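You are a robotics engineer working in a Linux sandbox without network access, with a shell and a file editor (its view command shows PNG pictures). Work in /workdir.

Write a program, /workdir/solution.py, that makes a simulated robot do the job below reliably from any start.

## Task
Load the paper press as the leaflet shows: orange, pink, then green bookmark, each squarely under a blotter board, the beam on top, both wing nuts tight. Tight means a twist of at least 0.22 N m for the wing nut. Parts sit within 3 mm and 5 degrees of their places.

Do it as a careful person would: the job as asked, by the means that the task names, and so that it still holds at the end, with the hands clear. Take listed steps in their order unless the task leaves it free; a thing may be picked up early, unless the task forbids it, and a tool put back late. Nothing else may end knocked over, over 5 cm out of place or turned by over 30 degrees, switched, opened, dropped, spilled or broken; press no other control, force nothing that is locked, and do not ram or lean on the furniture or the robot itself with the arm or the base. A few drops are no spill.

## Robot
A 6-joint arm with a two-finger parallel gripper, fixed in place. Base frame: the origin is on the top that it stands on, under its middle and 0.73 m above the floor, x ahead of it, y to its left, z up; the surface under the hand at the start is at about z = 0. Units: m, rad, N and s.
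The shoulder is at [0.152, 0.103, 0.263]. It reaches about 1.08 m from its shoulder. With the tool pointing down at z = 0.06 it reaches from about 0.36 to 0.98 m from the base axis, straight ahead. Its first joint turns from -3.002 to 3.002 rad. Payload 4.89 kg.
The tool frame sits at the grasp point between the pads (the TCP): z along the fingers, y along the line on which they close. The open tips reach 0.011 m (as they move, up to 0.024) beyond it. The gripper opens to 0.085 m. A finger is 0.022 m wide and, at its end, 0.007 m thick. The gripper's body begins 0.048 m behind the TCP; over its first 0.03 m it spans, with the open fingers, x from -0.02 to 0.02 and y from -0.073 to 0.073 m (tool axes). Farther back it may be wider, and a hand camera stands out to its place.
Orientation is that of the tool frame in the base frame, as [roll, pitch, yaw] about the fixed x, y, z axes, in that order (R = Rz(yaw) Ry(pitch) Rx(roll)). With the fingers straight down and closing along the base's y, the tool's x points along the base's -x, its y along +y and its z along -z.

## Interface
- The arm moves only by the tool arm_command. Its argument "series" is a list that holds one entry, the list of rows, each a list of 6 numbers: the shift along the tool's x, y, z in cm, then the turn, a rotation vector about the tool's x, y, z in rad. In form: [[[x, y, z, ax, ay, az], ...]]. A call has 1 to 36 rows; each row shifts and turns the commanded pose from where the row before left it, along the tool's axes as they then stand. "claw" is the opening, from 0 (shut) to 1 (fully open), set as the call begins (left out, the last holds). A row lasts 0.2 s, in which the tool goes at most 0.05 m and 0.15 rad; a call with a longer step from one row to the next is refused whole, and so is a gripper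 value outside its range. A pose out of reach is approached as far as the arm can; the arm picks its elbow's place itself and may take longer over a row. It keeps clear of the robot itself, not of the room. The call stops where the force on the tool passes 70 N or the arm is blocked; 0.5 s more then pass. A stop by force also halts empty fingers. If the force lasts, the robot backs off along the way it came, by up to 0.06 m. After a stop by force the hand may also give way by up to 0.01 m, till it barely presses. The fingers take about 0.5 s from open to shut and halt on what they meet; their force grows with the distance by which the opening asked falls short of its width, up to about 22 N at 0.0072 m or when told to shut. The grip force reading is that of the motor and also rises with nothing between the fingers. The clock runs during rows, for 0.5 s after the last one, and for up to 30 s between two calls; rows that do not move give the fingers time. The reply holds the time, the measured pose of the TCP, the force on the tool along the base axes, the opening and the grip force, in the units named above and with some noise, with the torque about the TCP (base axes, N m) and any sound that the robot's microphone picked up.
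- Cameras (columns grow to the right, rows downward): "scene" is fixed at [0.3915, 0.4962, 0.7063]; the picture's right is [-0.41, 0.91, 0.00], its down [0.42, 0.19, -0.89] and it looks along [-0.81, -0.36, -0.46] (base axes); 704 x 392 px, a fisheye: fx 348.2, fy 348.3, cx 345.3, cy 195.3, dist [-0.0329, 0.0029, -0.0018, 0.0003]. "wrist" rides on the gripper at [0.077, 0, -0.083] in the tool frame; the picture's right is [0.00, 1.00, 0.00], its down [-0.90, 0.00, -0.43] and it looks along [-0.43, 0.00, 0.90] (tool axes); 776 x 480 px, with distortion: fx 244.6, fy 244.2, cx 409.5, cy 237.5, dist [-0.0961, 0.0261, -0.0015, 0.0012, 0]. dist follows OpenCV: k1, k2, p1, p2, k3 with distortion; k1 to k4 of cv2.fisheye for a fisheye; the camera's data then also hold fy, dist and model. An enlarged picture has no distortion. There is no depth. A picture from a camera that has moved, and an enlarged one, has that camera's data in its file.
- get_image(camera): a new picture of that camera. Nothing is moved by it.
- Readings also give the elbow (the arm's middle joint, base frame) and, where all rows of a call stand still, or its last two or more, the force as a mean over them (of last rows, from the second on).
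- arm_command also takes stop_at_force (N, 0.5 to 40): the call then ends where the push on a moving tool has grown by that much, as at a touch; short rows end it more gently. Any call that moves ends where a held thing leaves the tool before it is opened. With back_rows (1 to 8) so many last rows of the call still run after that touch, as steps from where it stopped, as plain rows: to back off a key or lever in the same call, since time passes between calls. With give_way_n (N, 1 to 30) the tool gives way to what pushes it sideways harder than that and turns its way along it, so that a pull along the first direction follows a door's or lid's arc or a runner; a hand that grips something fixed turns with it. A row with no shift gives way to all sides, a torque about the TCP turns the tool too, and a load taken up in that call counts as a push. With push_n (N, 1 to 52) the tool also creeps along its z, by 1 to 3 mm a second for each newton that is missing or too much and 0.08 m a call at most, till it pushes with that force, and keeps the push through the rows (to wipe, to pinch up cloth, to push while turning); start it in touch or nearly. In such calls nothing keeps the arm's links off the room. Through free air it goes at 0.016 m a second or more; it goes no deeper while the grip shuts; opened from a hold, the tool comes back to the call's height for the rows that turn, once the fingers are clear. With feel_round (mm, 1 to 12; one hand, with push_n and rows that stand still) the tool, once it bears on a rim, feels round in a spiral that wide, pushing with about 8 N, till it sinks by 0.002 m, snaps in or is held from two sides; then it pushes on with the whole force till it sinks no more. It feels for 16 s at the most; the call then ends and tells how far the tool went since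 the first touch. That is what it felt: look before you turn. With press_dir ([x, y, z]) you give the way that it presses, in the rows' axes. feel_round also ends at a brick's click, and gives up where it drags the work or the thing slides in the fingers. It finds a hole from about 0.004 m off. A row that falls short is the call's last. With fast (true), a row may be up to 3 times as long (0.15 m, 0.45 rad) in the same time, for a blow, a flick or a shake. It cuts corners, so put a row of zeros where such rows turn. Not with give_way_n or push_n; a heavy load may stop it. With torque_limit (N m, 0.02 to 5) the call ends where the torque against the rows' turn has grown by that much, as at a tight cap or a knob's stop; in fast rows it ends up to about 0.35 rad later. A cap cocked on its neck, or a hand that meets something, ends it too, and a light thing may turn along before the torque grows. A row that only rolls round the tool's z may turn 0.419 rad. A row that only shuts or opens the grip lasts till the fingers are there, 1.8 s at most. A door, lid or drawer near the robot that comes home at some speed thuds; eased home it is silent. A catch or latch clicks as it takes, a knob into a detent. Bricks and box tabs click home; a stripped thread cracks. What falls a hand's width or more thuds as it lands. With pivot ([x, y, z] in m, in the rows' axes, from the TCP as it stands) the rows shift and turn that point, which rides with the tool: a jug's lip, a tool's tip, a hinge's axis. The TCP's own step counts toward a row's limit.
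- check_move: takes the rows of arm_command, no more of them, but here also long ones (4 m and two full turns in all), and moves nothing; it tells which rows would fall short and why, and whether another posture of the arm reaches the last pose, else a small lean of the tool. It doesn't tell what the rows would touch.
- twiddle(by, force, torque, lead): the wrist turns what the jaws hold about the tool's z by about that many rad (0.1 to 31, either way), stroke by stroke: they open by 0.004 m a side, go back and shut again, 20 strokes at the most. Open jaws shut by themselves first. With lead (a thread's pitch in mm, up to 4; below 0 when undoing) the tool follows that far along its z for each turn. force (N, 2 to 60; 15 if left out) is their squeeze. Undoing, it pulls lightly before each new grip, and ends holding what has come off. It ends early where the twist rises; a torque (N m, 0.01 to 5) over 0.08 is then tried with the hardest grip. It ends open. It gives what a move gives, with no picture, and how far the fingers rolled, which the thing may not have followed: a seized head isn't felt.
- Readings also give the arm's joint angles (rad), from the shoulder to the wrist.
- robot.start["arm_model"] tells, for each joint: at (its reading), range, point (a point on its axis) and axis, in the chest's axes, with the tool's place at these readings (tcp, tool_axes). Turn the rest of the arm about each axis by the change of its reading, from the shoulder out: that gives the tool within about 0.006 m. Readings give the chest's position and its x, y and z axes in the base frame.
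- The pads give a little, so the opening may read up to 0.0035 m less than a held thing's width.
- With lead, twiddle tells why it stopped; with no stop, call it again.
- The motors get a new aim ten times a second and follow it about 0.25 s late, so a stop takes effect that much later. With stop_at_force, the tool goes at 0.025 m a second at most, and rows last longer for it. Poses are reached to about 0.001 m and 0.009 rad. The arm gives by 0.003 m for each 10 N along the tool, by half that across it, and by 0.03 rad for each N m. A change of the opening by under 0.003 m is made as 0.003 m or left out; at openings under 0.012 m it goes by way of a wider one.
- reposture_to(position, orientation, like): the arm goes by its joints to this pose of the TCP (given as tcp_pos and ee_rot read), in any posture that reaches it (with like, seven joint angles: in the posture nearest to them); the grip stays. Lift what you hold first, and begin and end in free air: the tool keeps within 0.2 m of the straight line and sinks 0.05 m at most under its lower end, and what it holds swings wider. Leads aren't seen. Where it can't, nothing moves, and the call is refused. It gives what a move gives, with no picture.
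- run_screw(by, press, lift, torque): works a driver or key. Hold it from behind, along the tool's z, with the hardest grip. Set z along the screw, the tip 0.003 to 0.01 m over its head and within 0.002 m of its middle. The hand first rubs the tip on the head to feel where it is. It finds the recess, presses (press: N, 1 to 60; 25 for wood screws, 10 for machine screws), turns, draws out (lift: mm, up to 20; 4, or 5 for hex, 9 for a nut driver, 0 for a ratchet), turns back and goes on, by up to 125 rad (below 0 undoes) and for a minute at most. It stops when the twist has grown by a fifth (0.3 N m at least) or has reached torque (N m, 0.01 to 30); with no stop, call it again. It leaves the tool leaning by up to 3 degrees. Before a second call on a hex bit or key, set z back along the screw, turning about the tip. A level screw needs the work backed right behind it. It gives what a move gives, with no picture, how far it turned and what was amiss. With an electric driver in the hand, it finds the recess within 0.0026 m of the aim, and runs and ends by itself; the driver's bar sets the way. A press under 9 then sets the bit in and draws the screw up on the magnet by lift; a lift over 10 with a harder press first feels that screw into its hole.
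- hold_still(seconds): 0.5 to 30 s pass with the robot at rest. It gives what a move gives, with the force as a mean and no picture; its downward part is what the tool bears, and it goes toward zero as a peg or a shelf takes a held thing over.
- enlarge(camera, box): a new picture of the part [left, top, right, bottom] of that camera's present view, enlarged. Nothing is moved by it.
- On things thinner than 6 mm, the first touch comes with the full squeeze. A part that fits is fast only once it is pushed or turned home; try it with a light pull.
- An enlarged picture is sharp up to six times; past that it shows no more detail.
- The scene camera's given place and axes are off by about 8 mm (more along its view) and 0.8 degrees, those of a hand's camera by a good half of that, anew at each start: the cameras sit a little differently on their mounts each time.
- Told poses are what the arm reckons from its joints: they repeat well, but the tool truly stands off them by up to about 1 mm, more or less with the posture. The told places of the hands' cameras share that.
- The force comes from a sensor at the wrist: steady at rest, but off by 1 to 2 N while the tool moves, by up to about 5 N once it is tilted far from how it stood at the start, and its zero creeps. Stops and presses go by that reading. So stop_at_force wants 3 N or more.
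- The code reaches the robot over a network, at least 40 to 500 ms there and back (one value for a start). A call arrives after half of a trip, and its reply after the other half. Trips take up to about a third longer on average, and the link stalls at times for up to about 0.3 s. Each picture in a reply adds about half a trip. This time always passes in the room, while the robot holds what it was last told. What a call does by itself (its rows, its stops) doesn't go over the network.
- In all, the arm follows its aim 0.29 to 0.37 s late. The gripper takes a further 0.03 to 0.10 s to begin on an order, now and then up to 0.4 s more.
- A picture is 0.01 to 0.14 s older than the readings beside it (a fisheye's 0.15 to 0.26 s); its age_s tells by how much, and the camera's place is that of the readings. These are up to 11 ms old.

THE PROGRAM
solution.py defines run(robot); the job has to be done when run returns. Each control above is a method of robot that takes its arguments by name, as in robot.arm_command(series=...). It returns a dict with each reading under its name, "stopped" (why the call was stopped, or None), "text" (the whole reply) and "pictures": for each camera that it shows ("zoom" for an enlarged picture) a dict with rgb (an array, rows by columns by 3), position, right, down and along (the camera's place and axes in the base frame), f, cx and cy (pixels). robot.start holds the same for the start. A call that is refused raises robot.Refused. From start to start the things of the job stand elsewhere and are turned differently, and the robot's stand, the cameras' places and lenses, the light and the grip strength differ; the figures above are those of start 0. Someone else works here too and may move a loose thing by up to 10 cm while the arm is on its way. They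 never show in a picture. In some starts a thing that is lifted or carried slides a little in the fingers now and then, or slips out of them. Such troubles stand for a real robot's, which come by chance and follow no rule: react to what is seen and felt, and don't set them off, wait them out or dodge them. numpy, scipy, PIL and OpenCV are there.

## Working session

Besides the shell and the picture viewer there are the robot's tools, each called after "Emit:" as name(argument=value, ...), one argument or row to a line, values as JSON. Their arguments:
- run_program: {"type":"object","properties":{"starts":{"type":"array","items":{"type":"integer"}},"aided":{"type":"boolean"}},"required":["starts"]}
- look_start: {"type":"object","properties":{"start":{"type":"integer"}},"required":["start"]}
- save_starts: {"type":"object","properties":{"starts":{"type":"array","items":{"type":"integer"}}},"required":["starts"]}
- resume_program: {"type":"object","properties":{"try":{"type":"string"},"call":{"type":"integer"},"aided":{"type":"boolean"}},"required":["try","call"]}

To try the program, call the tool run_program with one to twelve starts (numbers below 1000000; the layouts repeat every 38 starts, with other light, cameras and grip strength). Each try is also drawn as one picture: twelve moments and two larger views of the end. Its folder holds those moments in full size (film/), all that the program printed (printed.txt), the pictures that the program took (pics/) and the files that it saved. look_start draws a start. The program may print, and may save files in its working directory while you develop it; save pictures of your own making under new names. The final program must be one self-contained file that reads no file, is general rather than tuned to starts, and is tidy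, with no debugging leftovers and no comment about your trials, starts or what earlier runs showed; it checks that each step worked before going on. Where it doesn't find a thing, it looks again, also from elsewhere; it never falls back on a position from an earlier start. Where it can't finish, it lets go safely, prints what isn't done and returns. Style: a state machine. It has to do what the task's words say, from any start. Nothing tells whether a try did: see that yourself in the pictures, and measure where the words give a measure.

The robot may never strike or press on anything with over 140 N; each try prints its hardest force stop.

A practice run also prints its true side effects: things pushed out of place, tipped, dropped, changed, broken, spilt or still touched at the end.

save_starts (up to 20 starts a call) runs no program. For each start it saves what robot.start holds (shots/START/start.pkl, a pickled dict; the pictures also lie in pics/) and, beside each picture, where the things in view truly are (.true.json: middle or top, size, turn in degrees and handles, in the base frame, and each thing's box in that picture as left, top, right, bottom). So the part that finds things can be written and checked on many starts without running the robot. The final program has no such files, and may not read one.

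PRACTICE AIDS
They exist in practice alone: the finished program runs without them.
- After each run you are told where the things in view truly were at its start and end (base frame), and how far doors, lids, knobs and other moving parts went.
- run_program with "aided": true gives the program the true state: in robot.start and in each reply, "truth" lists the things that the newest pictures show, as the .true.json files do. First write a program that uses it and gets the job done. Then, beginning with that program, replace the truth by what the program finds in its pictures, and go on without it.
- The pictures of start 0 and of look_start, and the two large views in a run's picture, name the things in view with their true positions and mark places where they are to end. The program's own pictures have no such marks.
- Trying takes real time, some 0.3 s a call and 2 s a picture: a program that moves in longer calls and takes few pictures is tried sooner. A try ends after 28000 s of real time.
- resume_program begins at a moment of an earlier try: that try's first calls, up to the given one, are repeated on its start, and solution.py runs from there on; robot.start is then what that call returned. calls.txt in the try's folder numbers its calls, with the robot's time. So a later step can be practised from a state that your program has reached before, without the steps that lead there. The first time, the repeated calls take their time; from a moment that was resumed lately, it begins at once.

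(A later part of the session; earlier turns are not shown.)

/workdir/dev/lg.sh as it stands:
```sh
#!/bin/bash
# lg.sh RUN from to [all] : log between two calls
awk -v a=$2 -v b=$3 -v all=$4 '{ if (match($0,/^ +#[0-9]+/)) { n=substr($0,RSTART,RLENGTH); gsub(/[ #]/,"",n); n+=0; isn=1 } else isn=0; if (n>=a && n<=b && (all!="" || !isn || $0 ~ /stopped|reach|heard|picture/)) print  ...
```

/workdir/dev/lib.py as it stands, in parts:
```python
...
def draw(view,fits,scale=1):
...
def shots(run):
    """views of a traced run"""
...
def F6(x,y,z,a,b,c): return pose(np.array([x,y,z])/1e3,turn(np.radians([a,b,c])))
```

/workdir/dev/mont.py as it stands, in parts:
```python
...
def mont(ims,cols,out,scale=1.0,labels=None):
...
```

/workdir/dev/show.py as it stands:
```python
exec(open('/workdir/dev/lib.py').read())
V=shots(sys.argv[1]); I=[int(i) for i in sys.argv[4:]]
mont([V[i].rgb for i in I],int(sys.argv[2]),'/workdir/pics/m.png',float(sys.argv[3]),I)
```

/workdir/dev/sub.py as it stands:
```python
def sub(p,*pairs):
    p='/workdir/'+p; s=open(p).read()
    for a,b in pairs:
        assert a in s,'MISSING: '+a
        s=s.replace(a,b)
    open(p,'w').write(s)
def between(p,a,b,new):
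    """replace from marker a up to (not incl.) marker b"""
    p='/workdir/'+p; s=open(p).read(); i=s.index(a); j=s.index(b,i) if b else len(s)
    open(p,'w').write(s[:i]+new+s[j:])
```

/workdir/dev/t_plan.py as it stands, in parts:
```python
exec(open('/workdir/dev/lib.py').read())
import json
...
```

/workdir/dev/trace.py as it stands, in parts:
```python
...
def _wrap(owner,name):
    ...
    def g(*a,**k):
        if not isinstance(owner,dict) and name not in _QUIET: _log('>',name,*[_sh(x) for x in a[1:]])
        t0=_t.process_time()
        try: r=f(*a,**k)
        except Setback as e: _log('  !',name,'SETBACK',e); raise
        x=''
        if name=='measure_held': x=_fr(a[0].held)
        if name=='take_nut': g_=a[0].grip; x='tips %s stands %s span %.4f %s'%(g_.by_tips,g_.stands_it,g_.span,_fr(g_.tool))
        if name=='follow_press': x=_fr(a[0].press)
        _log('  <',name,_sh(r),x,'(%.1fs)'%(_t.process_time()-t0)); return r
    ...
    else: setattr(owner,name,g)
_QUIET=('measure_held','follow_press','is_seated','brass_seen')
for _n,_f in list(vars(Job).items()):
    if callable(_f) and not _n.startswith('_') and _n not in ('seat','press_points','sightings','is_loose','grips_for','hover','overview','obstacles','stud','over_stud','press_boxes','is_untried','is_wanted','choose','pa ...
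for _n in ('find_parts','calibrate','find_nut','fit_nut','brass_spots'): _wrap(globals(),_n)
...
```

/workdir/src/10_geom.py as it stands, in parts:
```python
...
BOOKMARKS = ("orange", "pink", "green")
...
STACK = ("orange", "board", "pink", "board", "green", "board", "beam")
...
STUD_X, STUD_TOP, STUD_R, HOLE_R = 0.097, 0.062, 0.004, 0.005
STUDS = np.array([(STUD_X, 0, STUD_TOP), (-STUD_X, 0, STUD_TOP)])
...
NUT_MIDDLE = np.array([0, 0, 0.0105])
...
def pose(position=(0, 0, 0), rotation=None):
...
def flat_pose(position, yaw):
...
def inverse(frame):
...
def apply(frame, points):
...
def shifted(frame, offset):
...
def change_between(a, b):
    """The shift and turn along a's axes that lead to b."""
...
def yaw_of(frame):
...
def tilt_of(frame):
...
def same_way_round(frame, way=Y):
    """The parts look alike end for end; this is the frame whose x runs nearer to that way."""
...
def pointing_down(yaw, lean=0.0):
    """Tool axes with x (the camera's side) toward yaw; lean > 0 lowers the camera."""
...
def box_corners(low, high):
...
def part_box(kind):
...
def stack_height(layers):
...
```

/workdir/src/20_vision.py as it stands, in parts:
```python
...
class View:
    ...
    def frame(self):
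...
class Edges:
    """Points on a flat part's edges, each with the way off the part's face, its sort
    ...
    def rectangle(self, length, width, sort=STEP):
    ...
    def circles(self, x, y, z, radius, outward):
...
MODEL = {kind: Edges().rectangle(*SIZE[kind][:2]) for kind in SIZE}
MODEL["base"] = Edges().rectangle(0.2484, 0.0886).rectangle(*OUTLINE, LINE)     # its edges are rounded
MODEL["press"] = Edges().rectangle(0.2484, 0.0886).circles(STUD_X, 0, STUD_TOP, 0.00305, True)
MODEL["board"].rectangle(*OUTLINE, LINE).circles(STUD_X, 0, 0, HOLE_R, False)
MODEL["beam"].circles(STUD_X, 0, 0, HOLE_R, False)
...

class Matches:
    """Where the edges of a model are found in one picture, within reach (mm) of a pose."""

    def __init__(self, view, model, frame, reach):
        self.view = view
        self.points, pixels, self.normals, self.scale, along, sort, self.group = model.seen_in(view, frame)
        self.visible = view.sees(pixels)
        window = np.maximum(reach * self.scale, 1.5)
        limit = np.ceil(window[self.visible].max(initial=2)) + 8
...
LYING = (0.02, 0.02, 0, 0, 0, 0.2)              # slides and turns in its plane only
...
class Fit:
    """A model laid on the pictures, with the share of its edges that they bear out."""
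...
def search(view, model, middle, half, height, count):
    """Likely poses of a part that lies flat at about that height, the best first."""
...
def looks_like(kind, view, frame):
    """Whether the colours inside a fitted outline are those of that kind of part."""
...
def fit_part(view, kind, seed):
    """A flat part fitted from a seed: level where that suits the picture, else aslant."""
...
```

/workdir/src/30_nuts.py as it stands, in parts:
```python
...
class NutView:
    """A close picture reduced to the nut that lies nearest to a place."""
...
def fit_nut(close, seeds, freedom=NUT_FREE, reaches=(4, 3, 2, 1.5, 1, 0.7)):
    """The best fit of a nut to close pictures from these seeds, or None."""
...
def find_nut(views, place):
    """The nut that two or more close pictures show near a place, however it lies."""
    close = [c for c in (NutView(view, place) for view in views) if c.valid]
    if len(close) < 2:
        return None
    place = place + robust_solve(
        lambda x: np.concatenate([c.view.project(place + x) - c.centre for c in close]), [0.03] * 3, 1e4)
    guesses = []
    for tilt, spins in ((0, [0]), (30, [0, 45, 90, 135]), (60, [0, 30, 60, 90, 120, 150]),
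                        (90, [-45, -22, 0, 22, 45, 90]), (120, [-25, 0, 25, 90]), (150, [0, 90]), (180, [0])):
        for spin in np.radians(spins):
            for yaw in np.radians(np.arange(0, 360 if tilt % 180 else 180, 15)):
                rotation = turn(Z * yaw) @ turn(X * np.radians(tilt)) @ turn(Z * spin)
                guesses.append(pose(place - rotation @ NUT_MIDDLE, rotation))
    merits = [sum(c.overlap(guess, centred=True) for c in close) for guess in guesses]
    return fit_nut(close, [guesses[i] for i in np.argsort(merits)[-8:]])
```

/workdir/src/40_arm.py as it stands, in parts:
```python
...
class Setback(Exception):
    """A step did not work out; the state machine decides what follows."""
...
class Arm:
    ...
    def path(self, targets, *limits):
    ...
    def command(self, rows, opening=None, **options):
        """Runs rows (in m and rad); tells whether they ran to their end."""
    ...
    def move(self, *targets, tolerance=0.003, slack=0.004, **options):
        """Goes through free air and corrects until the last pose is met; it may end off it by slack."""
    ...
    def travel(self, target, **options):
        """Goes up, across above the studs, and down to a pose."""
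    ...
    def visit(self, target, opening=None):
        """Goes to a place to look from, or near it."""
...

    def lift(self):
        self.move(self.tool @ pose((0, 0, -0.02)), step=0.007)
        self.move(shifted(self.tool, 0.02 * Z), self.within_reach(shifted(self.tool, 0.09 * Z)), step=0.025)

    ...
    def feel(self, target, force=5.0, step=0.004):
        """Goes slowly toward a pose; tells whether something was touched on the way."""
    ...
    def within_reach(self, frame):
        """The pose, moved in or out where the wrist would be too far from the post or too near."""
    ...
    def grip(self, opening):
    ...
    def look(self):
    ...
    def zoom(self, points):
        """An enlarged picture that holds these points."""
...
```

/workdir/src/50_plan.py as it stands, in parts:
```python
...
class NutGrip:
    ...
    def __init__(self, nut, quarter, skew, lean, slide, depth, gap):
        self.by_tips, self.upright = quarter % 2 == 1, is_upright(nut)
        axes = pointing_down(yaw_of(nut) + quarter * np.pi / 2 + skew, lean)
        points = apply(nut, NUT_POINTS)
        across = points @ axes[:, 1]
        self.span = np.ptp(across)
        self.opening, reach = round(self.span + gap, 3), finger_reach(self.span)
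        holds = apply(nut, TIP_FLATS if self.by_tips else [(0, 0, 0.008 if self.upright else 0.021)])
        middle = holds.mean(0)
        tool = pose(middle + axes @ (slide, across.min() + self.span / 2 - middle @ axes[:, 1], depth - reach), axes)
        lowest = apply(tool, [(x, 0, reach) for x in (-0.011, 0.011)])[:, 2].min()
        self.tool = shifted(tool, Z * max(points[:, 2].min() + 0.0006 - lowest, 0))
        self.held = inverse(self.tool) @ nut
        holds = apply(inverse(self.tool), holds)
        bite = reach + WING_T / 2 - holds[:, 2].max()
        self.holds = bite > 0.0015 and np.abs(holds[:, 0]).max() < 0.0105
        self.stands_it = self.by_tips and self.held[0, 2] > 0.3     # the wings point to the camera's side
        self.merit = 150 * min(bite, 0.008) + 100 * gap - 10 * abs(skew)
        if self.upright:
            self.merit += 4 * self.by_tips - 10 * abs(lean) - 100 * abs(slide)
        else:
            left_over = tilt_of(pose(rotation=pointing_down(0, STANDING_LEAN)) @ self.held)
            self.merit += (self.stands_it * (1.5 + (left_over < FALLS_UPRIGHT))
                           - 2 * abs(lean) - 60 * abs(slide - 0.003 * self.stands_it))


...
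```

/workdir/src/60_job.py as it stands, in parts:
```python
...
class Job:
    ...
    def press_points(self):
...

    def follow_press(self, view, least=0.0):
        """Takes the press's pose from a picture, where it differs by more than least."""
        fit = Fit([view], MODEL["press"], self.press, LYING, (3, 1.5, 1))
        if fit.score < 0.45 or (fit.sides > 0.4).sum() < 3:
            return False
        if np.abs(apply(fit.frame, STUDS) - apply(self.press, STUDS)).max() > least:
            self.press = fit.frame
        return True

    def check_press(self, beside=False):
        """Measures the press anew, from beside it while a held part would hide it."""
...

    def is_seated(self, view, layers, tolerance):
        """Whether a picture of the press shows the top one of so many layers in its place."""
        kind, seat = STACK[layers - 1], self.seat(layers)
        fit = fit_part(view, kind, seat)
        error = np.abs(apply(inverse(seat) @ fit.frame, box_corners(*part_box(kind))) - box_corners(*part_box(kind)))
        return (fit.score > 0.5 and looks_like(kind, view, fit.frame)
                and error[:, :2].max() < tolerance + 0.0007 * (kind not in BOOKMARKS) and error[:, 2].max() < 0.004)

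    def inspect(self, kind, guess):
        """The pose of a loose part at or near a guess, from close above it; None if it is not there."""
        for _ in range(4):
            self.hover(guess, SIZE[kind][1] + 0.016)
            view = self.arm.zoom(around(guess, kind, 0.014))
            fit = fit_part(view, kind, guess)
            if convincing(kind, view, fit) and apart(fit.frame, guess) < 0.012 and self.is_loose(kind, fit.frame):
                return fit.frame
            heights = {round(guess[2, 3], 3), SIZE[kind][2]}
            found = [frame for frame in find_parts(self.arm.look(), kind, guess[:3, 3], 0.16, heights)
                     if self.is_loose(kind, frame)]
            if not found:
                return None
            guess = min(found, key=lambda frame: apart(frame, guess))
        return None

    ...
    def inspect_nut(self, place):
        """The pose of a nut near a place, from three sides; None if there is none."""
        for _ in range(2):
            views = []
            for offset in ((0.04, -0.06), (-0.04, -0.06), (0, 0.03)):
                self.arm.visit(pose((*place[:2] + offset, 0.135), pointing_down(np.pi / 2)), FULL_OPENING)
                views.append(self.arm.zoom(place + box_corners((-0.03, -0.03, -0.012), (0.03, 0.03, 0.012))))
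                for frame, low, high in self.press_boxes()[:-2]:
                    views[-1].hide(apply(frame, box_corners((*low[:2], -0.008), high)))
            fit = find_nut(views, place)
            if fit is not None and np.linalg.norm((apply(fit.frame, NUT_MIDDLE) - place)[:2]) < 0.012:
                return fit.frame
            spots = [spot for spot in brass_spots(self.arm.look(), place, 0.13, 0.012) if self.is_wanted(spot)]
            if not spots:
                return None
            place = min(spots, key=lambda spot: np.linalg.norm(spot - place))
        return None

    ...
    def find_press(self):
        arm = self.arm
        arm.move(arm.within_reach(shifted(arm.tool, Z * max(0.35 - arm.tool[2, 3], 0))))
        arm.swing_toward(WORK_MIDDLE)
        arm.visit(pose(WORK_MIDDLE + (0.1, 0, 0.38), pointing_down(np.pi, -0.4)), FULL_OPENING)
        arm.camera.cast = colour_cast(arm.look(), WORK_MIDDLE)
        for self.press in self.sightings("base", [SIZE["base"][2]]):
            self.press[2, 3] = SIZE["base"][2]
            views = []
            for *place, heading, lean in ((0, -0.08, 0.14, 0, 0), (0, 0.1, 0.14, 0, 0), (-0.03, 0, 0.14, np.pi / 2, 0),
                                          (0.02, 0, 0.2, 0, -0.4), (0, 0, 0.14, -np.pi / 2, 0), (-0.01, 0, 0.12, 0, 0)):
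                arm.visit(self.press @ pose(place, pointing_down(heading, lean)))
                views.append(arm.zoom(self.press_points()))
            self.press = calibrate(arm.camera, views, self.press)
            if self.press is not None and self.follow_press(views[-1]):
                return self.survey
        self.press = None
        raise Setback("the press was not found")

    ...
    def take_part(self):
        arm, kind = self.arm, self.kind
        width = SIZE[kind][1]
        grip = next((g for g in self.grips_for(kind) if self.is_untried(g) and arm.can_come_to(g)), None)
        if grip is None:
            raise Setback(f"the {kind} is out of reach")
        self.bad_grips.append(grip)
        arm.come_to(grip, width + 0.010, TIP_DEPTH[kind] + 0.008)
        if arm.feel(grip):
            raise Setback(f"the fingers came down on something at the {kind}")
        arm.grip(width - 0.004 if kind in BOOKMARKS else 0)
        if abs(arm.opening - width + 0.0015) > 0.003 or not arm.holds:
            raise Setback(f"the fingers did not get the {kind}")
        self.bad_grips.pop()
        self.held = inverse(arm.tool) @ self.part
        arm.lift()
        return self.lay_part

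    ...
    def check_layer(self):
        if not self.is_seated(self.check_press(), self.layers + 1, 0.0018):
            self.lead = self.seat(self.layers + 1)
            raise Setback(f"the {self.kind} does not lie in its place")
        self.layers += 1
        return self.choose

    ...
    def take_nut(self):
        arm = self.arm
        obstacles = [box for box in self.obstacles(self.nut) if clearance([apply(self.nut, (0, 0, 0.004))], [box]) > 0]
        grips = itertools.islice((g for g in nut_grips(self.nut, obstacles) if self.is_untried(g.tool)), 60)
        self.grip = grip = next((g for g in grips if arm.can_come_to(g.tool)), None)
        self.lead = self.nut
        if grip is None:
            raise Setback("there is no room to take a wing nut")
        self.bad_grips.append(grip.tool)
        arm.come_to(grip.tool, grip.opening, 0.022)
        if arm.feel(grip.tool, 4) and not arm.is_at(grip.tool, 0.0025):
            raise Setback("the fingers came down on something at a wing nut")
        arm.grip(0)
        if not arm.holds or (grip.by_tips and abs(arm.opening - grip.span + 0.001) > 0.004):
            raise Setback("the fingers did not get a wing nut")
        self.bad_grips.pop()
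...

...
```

View /workdir/pics/m.png

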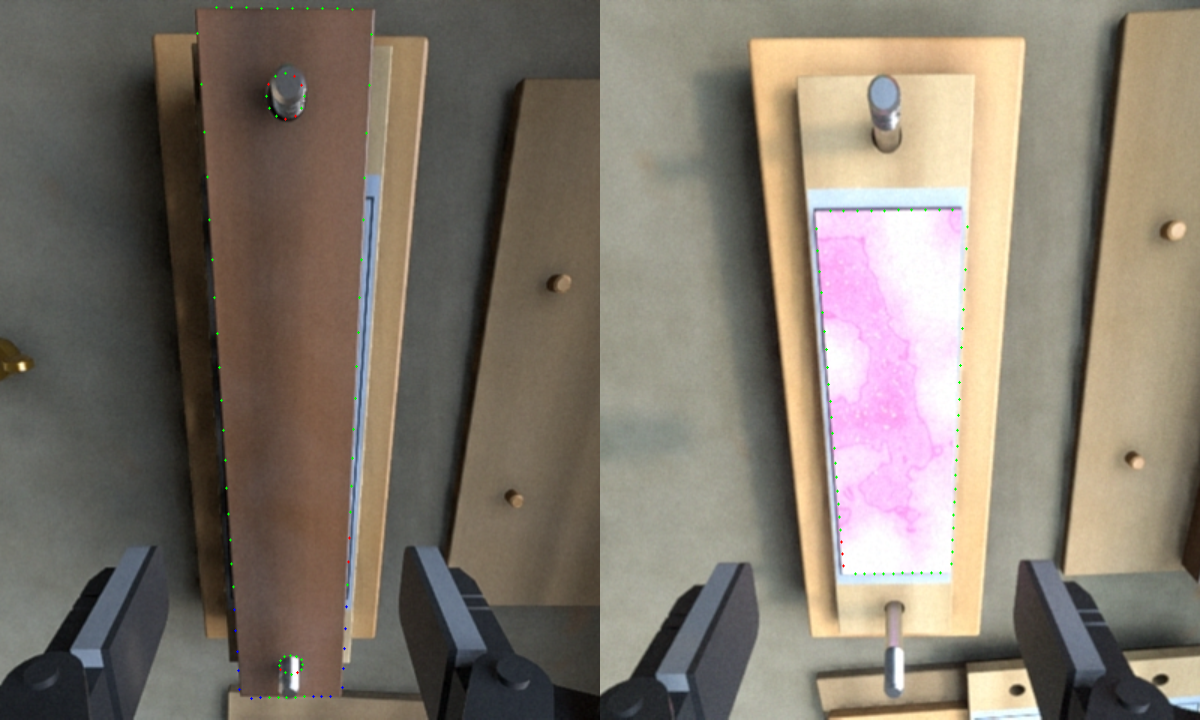

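```bash
cd /workdir && cat > /tmp/e.py <<'E'
import sys; sys.path.insert(0,'/workdir/dev')
from sub import *
between('src/60_job.py',"        fit = fit_part(view, kind, seat)\n        error","    def inspect(self",'''        fit = Fit([view], MODEL[kind], seat, LYING, (3, 1.5, 1))
        corners = box_corners(*part_box(kind))
        error = np.abs(apply(inverse(seat) @ fit.frame, corners) - corners).max()
        return fit.score > 0.5 and looks_like(kind, view, fit.frame) and error < tolerance + 0.001 * (kind not in BOOKMARKS)

''')
sub('src/60_job.py',("""        arm.grip(0)
        if not arm.holds or (grip""","""        arm.grip(grip.span - 0.005 if grip.by_tips else 0.008)
        if not arm.holds or (grip"""),
("""        arm.lift()
        return self.start_nut""","""        arm.lift(0)
        return self.start_nut"""))
sub('src/40_arm.py',("""    def lift(self):""","""    def lift(self, opening=None):
        \"\"\"Raises a gripped thing slowly; the grip may be tightened once it is off its support.\"\"\""""),
("self.within_reach(shifted(self.tool, 0.09 * Z)), step=0.025)","self.within_reach(shifted(self.tool, 0.09 * Z)), step=0.025, opening=opening)"))
sub('src/50_plan.py',("points[:, 2].min() + 0.0006 - lowest","max(points[:, 2].min(), 0) + 0.001 - lowest"))
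E
python /tmp/e.py; cat > dev/x_thread.py <<'E'
def _start_nut(self):
    arm=self.arm
    self.check_press(beside=True)
    stud=apply(self.press,STUDS[self.tight])
    v=arm.zoom(apply(arm.tool@self.held,box_corners((-.028,-.015,-.003),(.028,.015,.025))))
    g=arm.tool@self.held
    f=fit_nut([NutView(v,apply(g,NUT_MIDDLE))],[g],(0.001,0.003,0.002,0.2,0.02,0.02))
    print('held',change_between(g,f.frame)*1e3 if f else None, self.held[:3,3]*1e3)
    axes=pointing_down(yaw_of(self.press))
    def at(h): return pose(stud+Z*h-axes@self.held[:3,3],axes)
    arm.travel(at(0.03)); arm.move(at(0.004),tolerance=.0005,step=.01)
    arm.zoom(stud+box_corners((-.03,-.03,-.014),(.03,.03,.03)))
    t=arm.feel(at(-0.008),4,.002)
    print('touch',t,(apply(arm.tool@self.held,(0,0,0))-stud)*1e3,arm.force)
    arm.zoom(stud+box_corners((-.03,-.03,-.014),(.03,.03,.03)))
    for k in range(6):
        arm.command([(0,0,0,0,0,.26)]*2,push_n=5,torque_limit=.3)
        print(k,(apply(arm.tool@self.held,(0,0,0))-stud)*1e3,arm.force,arm.torque,arm.roll,arm.stopped)
    arm.zoom(stud+box_corners((-.03,-.03,-.014),(.03,.03,.03)))
    return None
Job.start_nut=_start_nut
E
python build.py 021_start7:252 dev/x_thread.py dev/trace.py
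```

```text
resume (252, 'check_layer')
1469 lines
```

Emit:
resume_program(
  try="021_start7",
  call=252,
  aided=true,
)

```text
start 7: the program ran to its end; ended at 496 s after 34 calls; force stops 0; side effects: press base is still touched; press nut1 is still touched; picture: runs/022_start7/film.png
truly, at the start (base frame, m): press base middle [0.245, -0.53, 0.046], turned -90.0 degrees; orange bookmark middle [0.319, -0.274, 0.017], turned -90.0 degrees; blotter board middle [0.237, -0.819, 0.02], turned -94.0 degrees; pink bookmark middle [0.401, -0.274, 0.017], turned -90.0 degrees; blotter board middle [0.319, -0.824, 0.02], turned -94.0 degrees; green bookmark middle [0.237, -0.274, 0.017], turned -90.0 degrees; blotter board middle [0.401, -0.83, 0.02], turned -94.0 degrees; press beam middle [0.415, -0.53, 0.017], turned -90.0 degrees; wing nut middle [0.118, -0.581, 0.009], turned 132.0 degrees; wing nut middle [0.038, -0.641, 0.009], turned 144.0 degrees; bookmark rest middle [0.319, -0.274, 0.008], turned -90.0 degrees; press leaflet middle [0.562, -0.53, 0.133], turned -89.0 degrees; orange t-shirt middle [0.301, 0.053, 0.036], its own corners (two of the hem, then the upper outer ends) [[0.305, -0.026, 0.005], [0.297, 0.046, 0.005], [0.399, 0.102, 0.005], [0.224, -0.002, 0.005]], the middle of its top edge [0.324, 0.137, 0.009], 21% lying open; shirt basket middle [0.31, 0.05, 0.043], turned 0.0 degrees; beam rest middle [0.385, -0.53, 0.008], turned -90.0 degrees
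truly, at the end (base frame, m): press base middle [0.245, -0.528, 0.046], turned -90.0 degrees; blotter board middle [0.245, -0.528, 0.036], turned -90.0 degrees; blotter board middle [0.245, -0.529, 0.046], turned -90.0 degrees; blotter board middle [0.245, -0.528, 0.056], turned -90.0 degrees; press beam middle [0.245, -0.529, 0.069], turned -90.0 degrees; wing nut middle [0.112, -0.514, 0.011], turned 179.0 degrees; wing nut middle [0.261, -0.432, 0.088], turned -165.0 degrees; beam rest middle [0.385, -0.53, 0.008], turned -90.0 degrees; bookmark rest middle [0.319, -0.274, 0.008], turned -90.0 degrees; press leaflet middle [0.562, -0.53, 0.133], turned -89.0 degrees; blotter rest middle [0.319, -0.824, 0.008], turned -94.0 degrees
held [ 1.01  2.26  1.43 27.64 19.   -3.82] [ 0.62  0.1  30.07]
touch True [ 0.64  0.31 -7.02] [1.  0.8 0.6]
0 [ 0.6   0.17 -9.12] [0.  0.2 0.4] [-0.04  0.    0.03] 0.677 None
1 [  0.96  -0.06 -12.22] [0.1 0.3 0.1] [-0.03  0.02  0.04] 1.194 None
2 [  0.78  -0.25 -14.62] [0.2 0.2 0.1] [-0.04  0.01  0.04] 1.719 None
3 [  0.39  -1.27 -16.32] [ 0.2 -0.3  3.6] [0.04 0.09 0.05] 2.239 None
4 [  0.67  -3.78 -15.91] [ 2.5 -7.5  1.8] [-0.15 -0.14  0.2 ] 2.756 None
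5 [ -0.11  -6.07 -16.2 ] [  3.8 -11.8   4.5] [-0.23  0.02  0.22] 3.058 None
```

```bash
cd /workdir && dev/lg.sh 022_start7 252 300 a | tail -42; python dev/show.py 022_start7 2 0.8 -4 -3 -2 -1
```

```text
 #259 t450.1 (8.9 -576.3 135.0|-0.0 0.2 90.0) w85.2 g0.1 F[ 0.1 -0.1  0.4] Tz0.020 q6 -0.32 
 #260 picture 3
 < fit_nut Fit(8.8 -607.0 -1.0|-2.4 0.1 1.2) s0.75 seen1.00 [0.55 0.93 0.89]  (1.9s)
 < find_nut Fit(8.8 -607.0 -1.0|-2.4 0.1 1.2) s0.75 seen1.00 [0.55 0.93 0.89]  (2.6s)
 < inspect_nut (8.8 -607.0 -1.0|-2.4 0.1 1.2)  (2.8s)
 < find_nut take_nut  (2.8s)
== STATE take_nut at call 260
> take_nut
 #262 t459.8 (8.5 -606.1 128.4|0.1 -0.1 -88.9) w49.1 g0.0 F[0.3 0.4 0.1] Tz0.030 q6 2.81 
 #263 t461.5 (8.6 -607.0 50.4|0.1 -0.1 -88.8) w49.1 g0.0 F[0.4 0.2 0.7] Tz0.020 q6 2.81 
 #264 t462.8 (8.6 -607.1 50.6|0.1 -0.1 -88.8) w49.1 g0.1 F[0.3 0.1 1. ] Tz0.030 q6 2.81 
 #265 t465.2 (8.8 -606.4 29.0|0.1 -0.1 -88.8) w49.1 g0.0 F[0.4 0.1 0.7] Tz0.040 q6 2.81 
 #266 t466.9 (8.8 -606.4 29.1|0.1 -0.1 -88.8) w40.8 g24.4 F[0.4 0.1 0.9] Tz0.030 q6 2.81
 #267 t468.6 (8.7 -605.8 49.1|0.1 -0.1 -88.8) w40.8 g24.3 F[ 0.   0.4 -0.4] Tz0.010 q6 2.81 
 #268 t470.5 (8.7 -605.8 139.9|0.1 -0.1 -88.8) w40.8 g41.2 F[ 0.7  0.2 -0.8] Tz0.010 q6 2.81 
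 < take_nut start_nut tips True stands False span 0.0410 (8.8 -606.4 28.9|0.0 0.0 -88.8) (0.6s)
== STATE start_nut at call 268
> start_nut
> check_press
 #269 t476.3 (137.5 -542.0 139.6|-0.1 0.2 89.4) w40.8 g40.8 F[ 0.  -0.2 -0.3] Tz0.030 q6 -0.10 
 #270 picture 4
 < follow_press False (242.4 -531.0 29.8|0.0 0.0 89.8) (0.0s)
 #271 picture 5
 #272 t479.4 (156.2 -536.1 139.3|-0.1 -0.2 90.4) w40.8 g40.8 F[-0.3  0.2 -0.3] Tz0.030 q6 -0.08 
 #273 picture 6
 < follow_press True (261.1 -524.6 29.8|0.0 0.0 90.2) (0.0s)
 < check_press View  (1.0s)
 #274 picture 7
 < fit_nut Fit(155.4 -537.8 110.6|2.3 1.3 -179.8) s0.89 seen0.54 [0.83 1.   1.  ]  (0.1s)
 #275 t482.5 (260.4 -428.4 152.6|-0.1 -0.2 90.4) w40.8 g40.8 F[ 0.  -0.3  0.3] Tz0.020 q6 0.14 
 #276 t484.2 (260.6 -428.4 125.9|0.3 0.3 89.9) w40.8 g41.2 F[0.4 0.2 0.3] Tz0.060 q6 0.15 
 #277 picture 8
 #278 t487.1 (261.4 -427.9 114.9|0.2 0.2 89.9) w40.8 g40.6 F[1.  0.8 0.6] Tz0.010 q6 0.16 stopped in row 7: FORCE
 #279 picture 9
 #280 t489.0 (261.1 -428.0 112.8|0.3 0.2 60.0) w40.8 g41.0 F[0.  0.2 0.4] Tz0.030 q6 0.68 
 #281 t490.4 (261.2 -428.0 109.7|0.3 0.1 30.4) w40.8 g41.1 F[0.1 0.3 0.1] Tz0.040 q6 1.19 
 #282 t491.8 (261.0 -427.7 107.3|-0.1 0.2 0.4) w40.8 g40.5 F[0.2 0.2 0.1] Tz0.040 q6 1.72 
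 #283 t493.1 (260.8 -428.5 105.6|-0.0 0.3 -29.5) w40.8 g40.6 F[ 0.2 -0.3  3.6] Tz0.050 q6 2.24 
 #284 t494.4 (261.2 -430.6 106.0|-0.3 -0.2 -59.2) w40.8 g41.1 F[ 2.5 -7.5  1.8] Tz0.200 q6 2.76 
 #285 t495.7 (260.6 -432.6 105.7|-0.7 -0.5 -76.5) w40.8 g40.8 F[  3.8 -11.8   4.5] Tz0.220 q6 3.06 out of reach, approached as far as the arm can: row 2 (row 2: joint 6 at its end (1 is at the shoulde
 #286 picture 10
 < start_nut None  (1.4s)
```

View /workdir/pics/m.png

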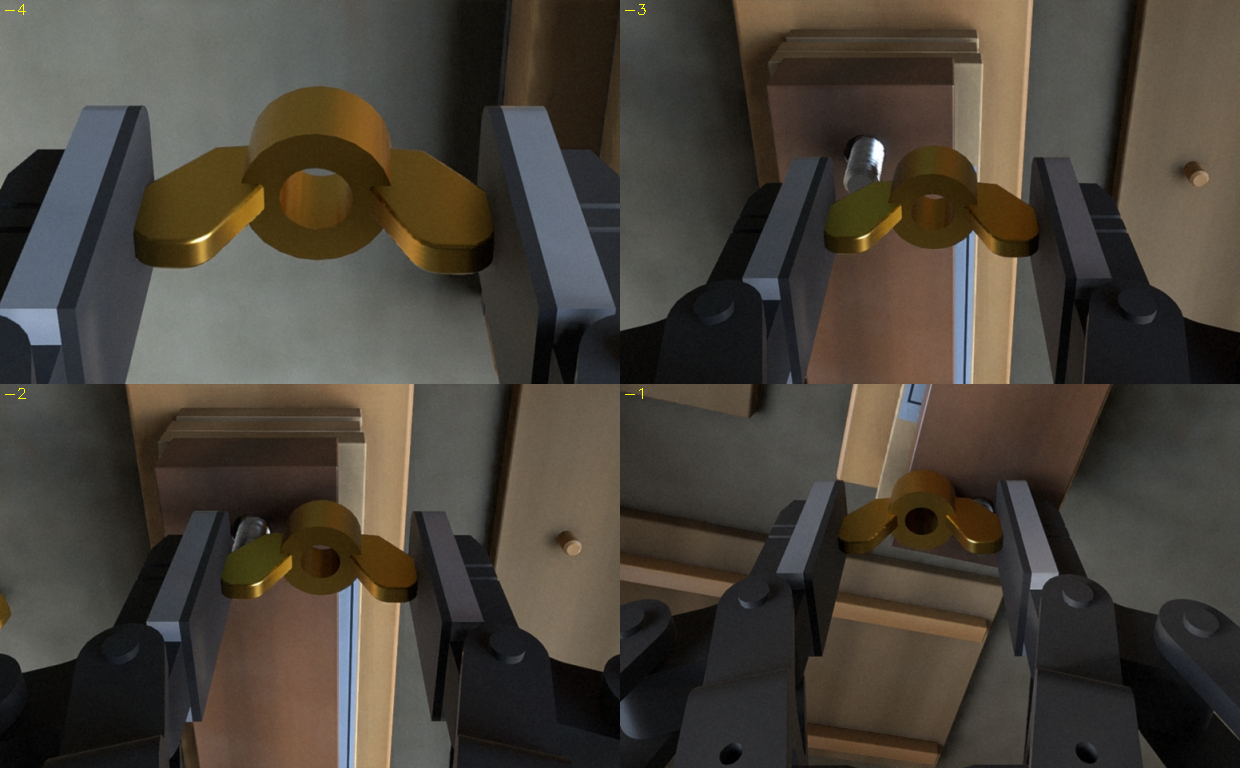

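```bash
cd /workdir && cat > /tmp/e.py <<'E'
import sys; sys.path.insert(0,'/workdir/dev')
from sub import *
sub('src/20_vision.py',("""MODEL["press"] = Edges().rectangle(0.2484, 0.0886).circles(STUD_X, 0, STUD_TOP, 0.00305, True)
""",""),
("""class Matches:""",'''class PressEdges(Edges):
    """The base's rim, as far as a stack of that height leaves it in sight, and the tops of the studs."""

    def __init__(self, height):
        super().__init__()
        self.height = height
        self.rectangle(0.2484, 0.0886).circles(STUD_X, 0, STUD_TOP, 0.00305, True)

    def seen_in(self, view, frame):
        eye = apply(inverse(frame), view.frame[:3, 3])
        hidden = np.zeros(len(self.points), bool)
        for z in np.linspace(0, self.height, 6):
            passing = self.points + (eye - self.points) * z / eye[2]
            hidden |= (np.abs(passing[:, :2]) < (0.117, 0.031 if z < 0.032 else 0.025)).all(1)
        hidden &= self.points[:, 2] == 0
        return tuple(column[~hidden] for column in super().seen_in(view, frame))


class Matches:'''))
E
python /tmp/e.py; cat > /tmp/t.py <<'E'
exec(open('/workdir/dev/lib.py').read())
import re
ims=[]
for run in ('022_start7','021_start7','021_start1','018_start5','020_start11','018_start14'):
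    L=open(f'runs/{run}/log.txt').read().split('\n'); V=shots(run); layers=7 if run[:3]=='022' else 0; P0=None
    for j,l in enumerate(L):
        if '< check_layer' in l: layers+=1
        if 'follow_press' in l and 'picture' in L[j-1]:
            i=int(L[j-1].split()[-1]); P=F6(*map(float,re.findall(r'\((.*?)\)',l)[0].replace('|',' ').split()))
            if P0 is None: P0=P
            v=V[i]; beside=abs(v.tool[0,3]-P0[0,3])>.05
            n=min(7,layers+(not beside))
            f=Fit([v],PressEdges(stack_height(n)),P0,LYING,(3,1.5,1))
            if n in(1,2,5,6,7): print(run,i,'side' if beside else 'top ',n,change_between(P0,f.frame)[[0,1,5]]*1e3,round(f.score,2),f.sides)
            if (run,i) in (('022_start7',4),('022_start7',0),('021_start1',45),('018_start5',50)): ims.append(draw(v,[f],1))
mont(ims,2,'/workdir/pics/m.png',.9,range(len(ims)))
E
python /tmp/t.py
```

```text
022_start7 0 top  7 [-0.05  0.01 -0.52] 0.56 [0.   0.95 0.5  0.83]
022_start7 4 side 7 [-0.21 -0.47  0.36] 0.78 [0.59 1.  ]
022_start7 6 side 7 [ 0.06 -0.28 -4.32] 0.83 [0.67 1.  ]
021_start7 30 top  1 [ 0.04  0.   -0.31] 0.86 [0.9  1.   1.   0.42 0.83]
021_start7 32 side 1 [-0.05 -0.32 -2.94] 1.0 [1. 1. 1. 1.]
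021_start7 36 top  2 [-0.14  0.08 -0.12] 0.88 [0.95 1.   1.   0.5  0.83]
021_start7 39 side 2 [-0.16  0.02 -2.84] 1.0 [1. 1. 1. 1.]
021_start7 55 top  5 [-0.17  0.51 -0.02] 0.76 [0.55 0.95 1.   0.5  0.83]
021_start7 59 side 5 [-0.61  0.31 -5.77] 0.93 [0.87 1.  ]
021_start7 63 top  6 [0.08 0.48 1.31] 0.71 [0.48 0.95 0.5  0.83]
021_start7 65 side 6 [-0.17 -0.18 -2.22] 0.84 [0.71 1.  ]
021_start7 70 top  7 [-0.44  0.48 -3.84] 0.59 [0.   0.95 0.67 0.83]
021_start1 37 top  1 [-0.32  0.01  0.94] 0.94 [1.   1.   1.   0.58 1.  ]
021_start1 39 side 1 [-0.44  0.25 -0.72] 1.0 [1. 1. 1. 1.]
021_start1 43 top  2 [-0.25 -0.03  0.97] 0.96 [1.   1.   1.   0.75 1.  ]
021_start1 45 side 2 [ 0.06 -0.05 -0.97] 1.0 [1. 1. 1. 1.]
018_start5 13 top  1 [-0.15  0.05  0.31] 0.87 [0.95 1.   1.   0.33 0.75]
018_start5 15 side 1 [-0.17  0.01 -1.93] 0.98 [0.95 1.   1.   1.  ]
018_start5 19 top  2 [0.02 0.05 0.3 ] 0.9 [1.   1.   1.   0.58 0.75]
018_start5 21 side 2 [-0.08  0.25 -2.56] 0.98 [0.95 1.   1.   1.  ]
018_start5 39 top  5 [-0.25  0.04 -0.11] 0.83 [0.81 1.   1.   0.5  0.75]
018_start5 41 side 5 [-0.16  0.11 -1.99] 1.0 [1. 1. 1.]
018_start5 45 top  6 [-0.17  0.35  0.75] 0.83 [0.82 0.91 0.67 0.83]
018_start5 47 side 6 [-0.05  0.17 -1.42] 0.77 [0.56 1.  ]
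018_start5 52 top  7 [-0.13  0.23 -2.94] 0.67 [0.48 0.81 0.6  0.75]
020_start11 35 top  1 [ 0.26  0.38 -0.92] 0.94 [1.   1.   1.   0.83 0.75]
020_start11 37 side 1 [ 0.09  0.18 -0.41] 0.98 [0.95 1.   1.   1.  ]
020_start11 41 top  2 [ 0.16  0.33 -0.58] 0.94 [1.   0.95 1.   0.75 0.92]
020_start11 43 side 2 [ 0.47  0.3  -0.39] 0.98 [0.95 1.   1.   1.  ]
020_start11 59 top  5 [ 0.13  0.46 -0.69] 0.96 [1.   0.91 1.   1.   0.92]
018_start14 13 top  1 [ 0.01 -0.13  0.1 ] 0.89 [0.76 1.   1.   0.67 1.  ]
018_start14 17 side 1 [ 0.17 -0.19 -2.69] 0.98 [0.95 1.   1.   1.  ]
018_start14 21 top  2 [-0.17  0.07  0.74] 0.91 [0.86 1.   1.   0.67 1.  ]
018_start14 23 side 2 [ 0.33  0.02 -2.18] 0.98 [0.95 1.   1.   1.  ]
018_start14 64 top  5 [ 0.11  0.22 -0.05] 0.88 [0.81 1.   1.   0.58 1.  ]
```

View /workdir/pics/m.png

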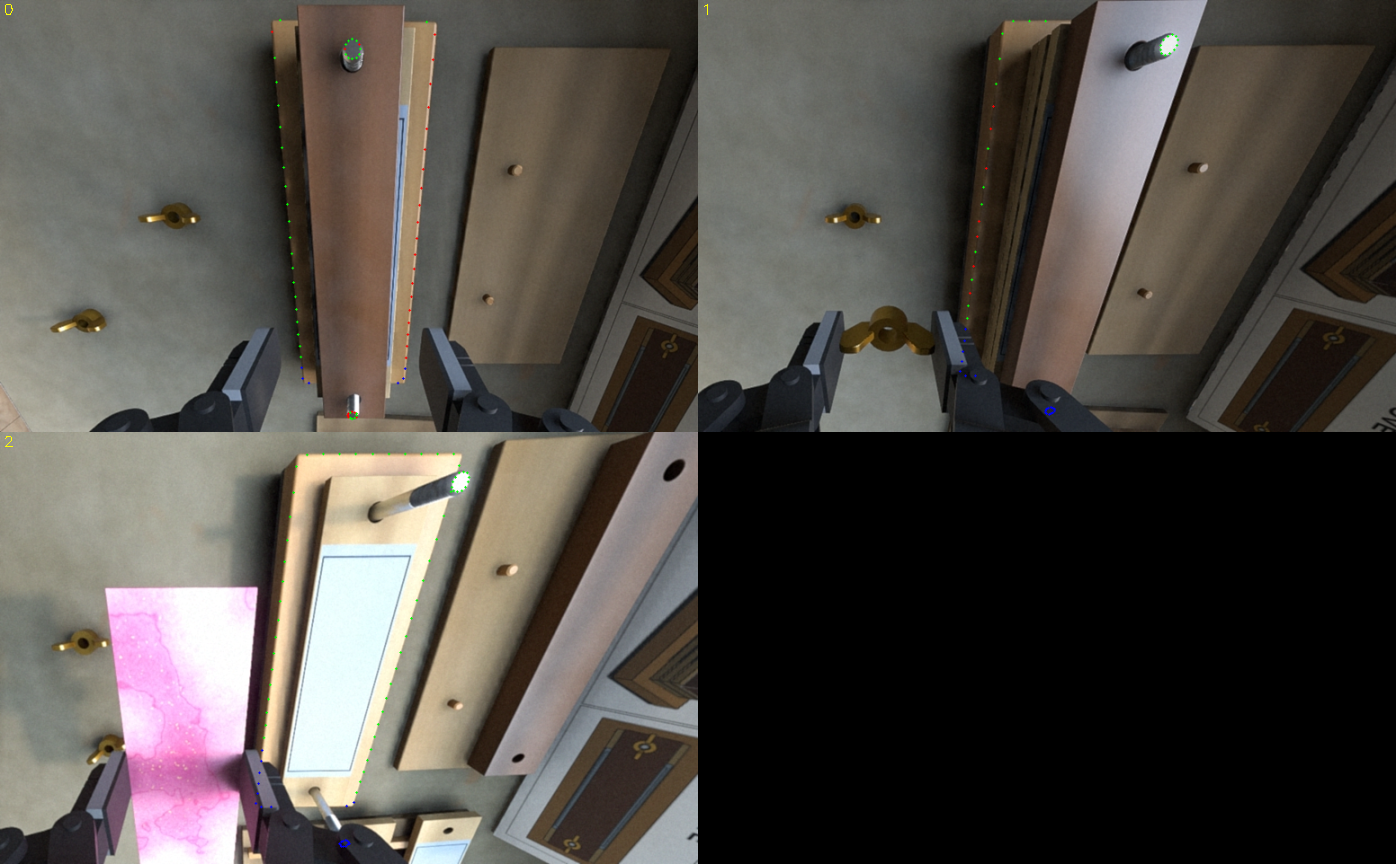

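```bash
cd /workdir && cat > /tmp/e.py <<'E'
import sys; sys.path.insert(0,'/workdir/dev')
from sub import *
between('src/60_job.py',"    def follow_press","    def is_seated",'''    def fit_press(self, view, seed, reaches=(3, 1.5, 1)):
        return Fit([view], PressEdges(stack_height(min(self.layers + 1, len(STACK)))), seed, LYING, reaches)

    def check_press(self):
        """Measures the press anew from above, and looks round for it if it is not where it was."""
        for _ in range(3):
            self.arm.visit(self.press @ pose((-0.018, 0, 0.135), pointing_down(0)), None if self.arm.holds else 0.07)
            view = self.arm.zoom(self.press_points())
            fit = self.fit_press(view, self.press)
            if fit.score > 0.5 and (fit.sides > 0.45).sum() >= 3:
                self.press = fit.frame
                return view
            wide = self.arm.look()
            seeds = search(wide, PressEdges(0), self.press[:3, 3], 0.14, self.press[2, 3], 12)
            fits = [self.fit_press(wide, same_way_round(seed), (8, 5, 3, 1.5, 1)) for seed in seeds]
            self.press = max(fits, key=lambda fit: fit.score * fit.seen ** 0.5).frame
        raise Setback("the press is not to be seen")

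    def press_is_unchanged(self):
        """A look from beside the press, since a held part would hide it from above."""
        self.arm.travel(self.press @ pose((-0.012, 0.105, 0.11), pointing_down(0)), step=0.035)
        fit = self.fit_press(self.arm.zoom(self.press_points()), self.press)
        return fit.score > 0.5 and np.abs(apply(fit.frame, STUDS) - apply(self.press, STUDS)).max() < 0.002

''')
sub('src/60_job.py',("""            if self.press is not None and self.follow_press(views[-1]):
""","""            if self.press is not None:
                self.press = self.fit_press(views[-1], self.press).frame
"""),("""        self.check_press(beside=True)
""","""        if not self.press_is_unchanged():
            raise Setback("the press has been moved")
"""),
("""            if fit is not None and np.linalg.norm((apply(fit.frame, NUT_MIDDLE) - place)[:2]) < 0.012:
                return fit.frame""","""            if fit is not None and np.linalg.norm((apply(fit.frame, NUT_MIDDLE) - place)[:2]) < 0.018:
                return fit.frame"""))
sub('src/30_nuts.py',("""    return fit_nut(close, [guesses[i] for i in np.argsort(merits)[-8:]])
""","""    fit = fit_nut(close, [guesses[i] for i in np.argsort(merits)[-8:]])
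    if fit is not None and tilt_of(fit.frame) < 0.2:
        middle = apply(fit.frame, NUT_MIDDLE) - NUT_MIDDLE
        middle[2] *= abs(middle[2]) > 0.003         # it stands on the table
        fit = fit_nut(close, [flat_pose(middle, yaw_of(fit.frame))], LYING, (1.5, 1, 0.7)) or fit
    return fit
"""))
sub('dev/trace.py',("'press_boxes',","'press_boxes','fit_press',"),("if name=='follow_press'","if name=='check_press'"),("('measure_held','follow_press',","('measure_held','check_press','press_is_unchanged',"))
sub('dev/x_thread.py',("self.check_press(beside=True)","self.check_press()"),("    axes=pointing_down(yaw_of(self.press))","    axes=pointing_down(yaw_of(self.press)+2.0)"),("range(6)","range(9)"))
E
python /tmp/e.py; python build.py 021_start7:252 dev/x_thread.py dev/trace.py
```

```text
resume (252, 'check_layer')
1494 lines
```

Emit:
resume_program(
  try="021_start7",
  call=252,
  aided=true,
)

```text
start 7: the program ran to its end; ended at 491 s after 34 calls; force stops 0; side effects: press nut1 is still touched; picture: runs/023_start7/film.png
truly, at the start (base frame, m): press base middle [0.245, -0.53, 0.046], turned -90.0 degrees; orange bookmark middle [0.319, -0.274, 0.017], turned -90.0 degrees; blotter board middle [0.237, -0.819, 0.02], turned -94.0 degrees; pink bookmark middle [0.401, -0.274, 0.017], turned -90.0 degrees; blotter board middle [0.319, -0.824, 0.02], turned -94.0 degrees; green bookmark middle [0.237, -0.274, 0.017], turned -90.0 degrees; blotter board middle [0.401, -0.83, 0.02], turned -94.0 degrees; press beam middle [0.415, -0.53, 0.017], turned -90.0 degrees; wing nut middle [0.118, -0.581, 0.009], turned 132.0 degrees; wing nut middle [0.038, -0.641, 0.009], turned 144.0 degrees; bookmark rest middle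 [0.319, -0.274, 0.008], turned -90.0 degrees; press leaflet middle [0.562, -0.53, 0.133], turned -89.0 degrees; orange t-shirt middle [0.301, 0.053, 0.036], its own corners (two of the hem, then the upper outer ends) [[0.305, -0.026, 0.005], [0.297, 0.046, 0.005], [0.399, 0.102, 0.005], [0.224, -0.002, 0.005]], the middle of its top edge [0.324, 0.137, 0.009], 21% lying open; shirt basket middle [0.31, 0.05, 0.043], turned 0.0 degrees; beam rest middle [0.385, -0.53, 0.008], turned -90.0 degrees
truly, at the end (base frame, m): press base middle [0.245, -0.53, 0.046], turned -90.0 degrees; blotter board middle [0.245, -0.53, 0.036], turned -90.0 degrees; blotter board middle [0.245, -0.53, 0.046], turned -90.0 degrees; blotter board middle [0.245, -0.529, 0.056], turned -90.0 degrees; press beam middle [0.245, -0.53, 0.069], turned -90.0 degrees; wing nut middle [0.112, -0.514, 0.011], turned 179.0 degrees; wing nut middle [0.245, -0.433, 0.095], turned 26.0 degrees; beam rest middle [0.385, -0.53, 0.008], turned -90.0 degrees; bookmark rest middle [0.319, -0.274, 0.008], turned -90.0 degrees; press leaflet middle [0.562, -0.53, 0.133], turned -89.0 degrees; blotter rest middle [0.319, -0.824, 0.008], turned -94.0 degrees
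held [  2.54   0.67  -0.39 -14.37 -76.4  -53.46] [ 0.25  0.18 29.6 ]
touch True [0.37 0.13 0.35] [0.5 0.1 1.1]
0 [0.4  0.12 0.35] [0.2 1.  5.8] [-0.02  0.01  0.04] -1.363 None
1 [ 1.12  0.19 -0.05] [1.5 0.9 4.5] [ 0.03 -0.04  0.03] -0.848 None
2 [ 1.41  0.13 -2.45] [ 2.4  0.5 -0.2] [ 0.03 -0.09  0.04] -0.323 None
3 [ 1.23 -0.32 -5.15] [0.5 0.3 0.4] [-0.02  0.    0.02] 0.197 None
4 [ 1.16 -0.11 -6.95] [-0.4  0.8  3.4] [0.05 0.08 0.06] 0.716 None
5 [ 0.83 -0.01 -7.05] [-0.5  2.   3.7] [-0.11  0.    0.08] 1.234 None
6 [ 0.81  0.44 -7.05] [-0.8  4.5  4.6] [-0.02  0.09  0.07] 1.758 None
7 [ 0.68  0.8  -7.15] [-0.9  4.5  4.4] [ 0.01 -0.01  0.09] 2.276 None
8 [ 0.51  0.84 -7.25] [2.5 5.7 4.3] [-0.03  0.    0.06] 2.798 None
```

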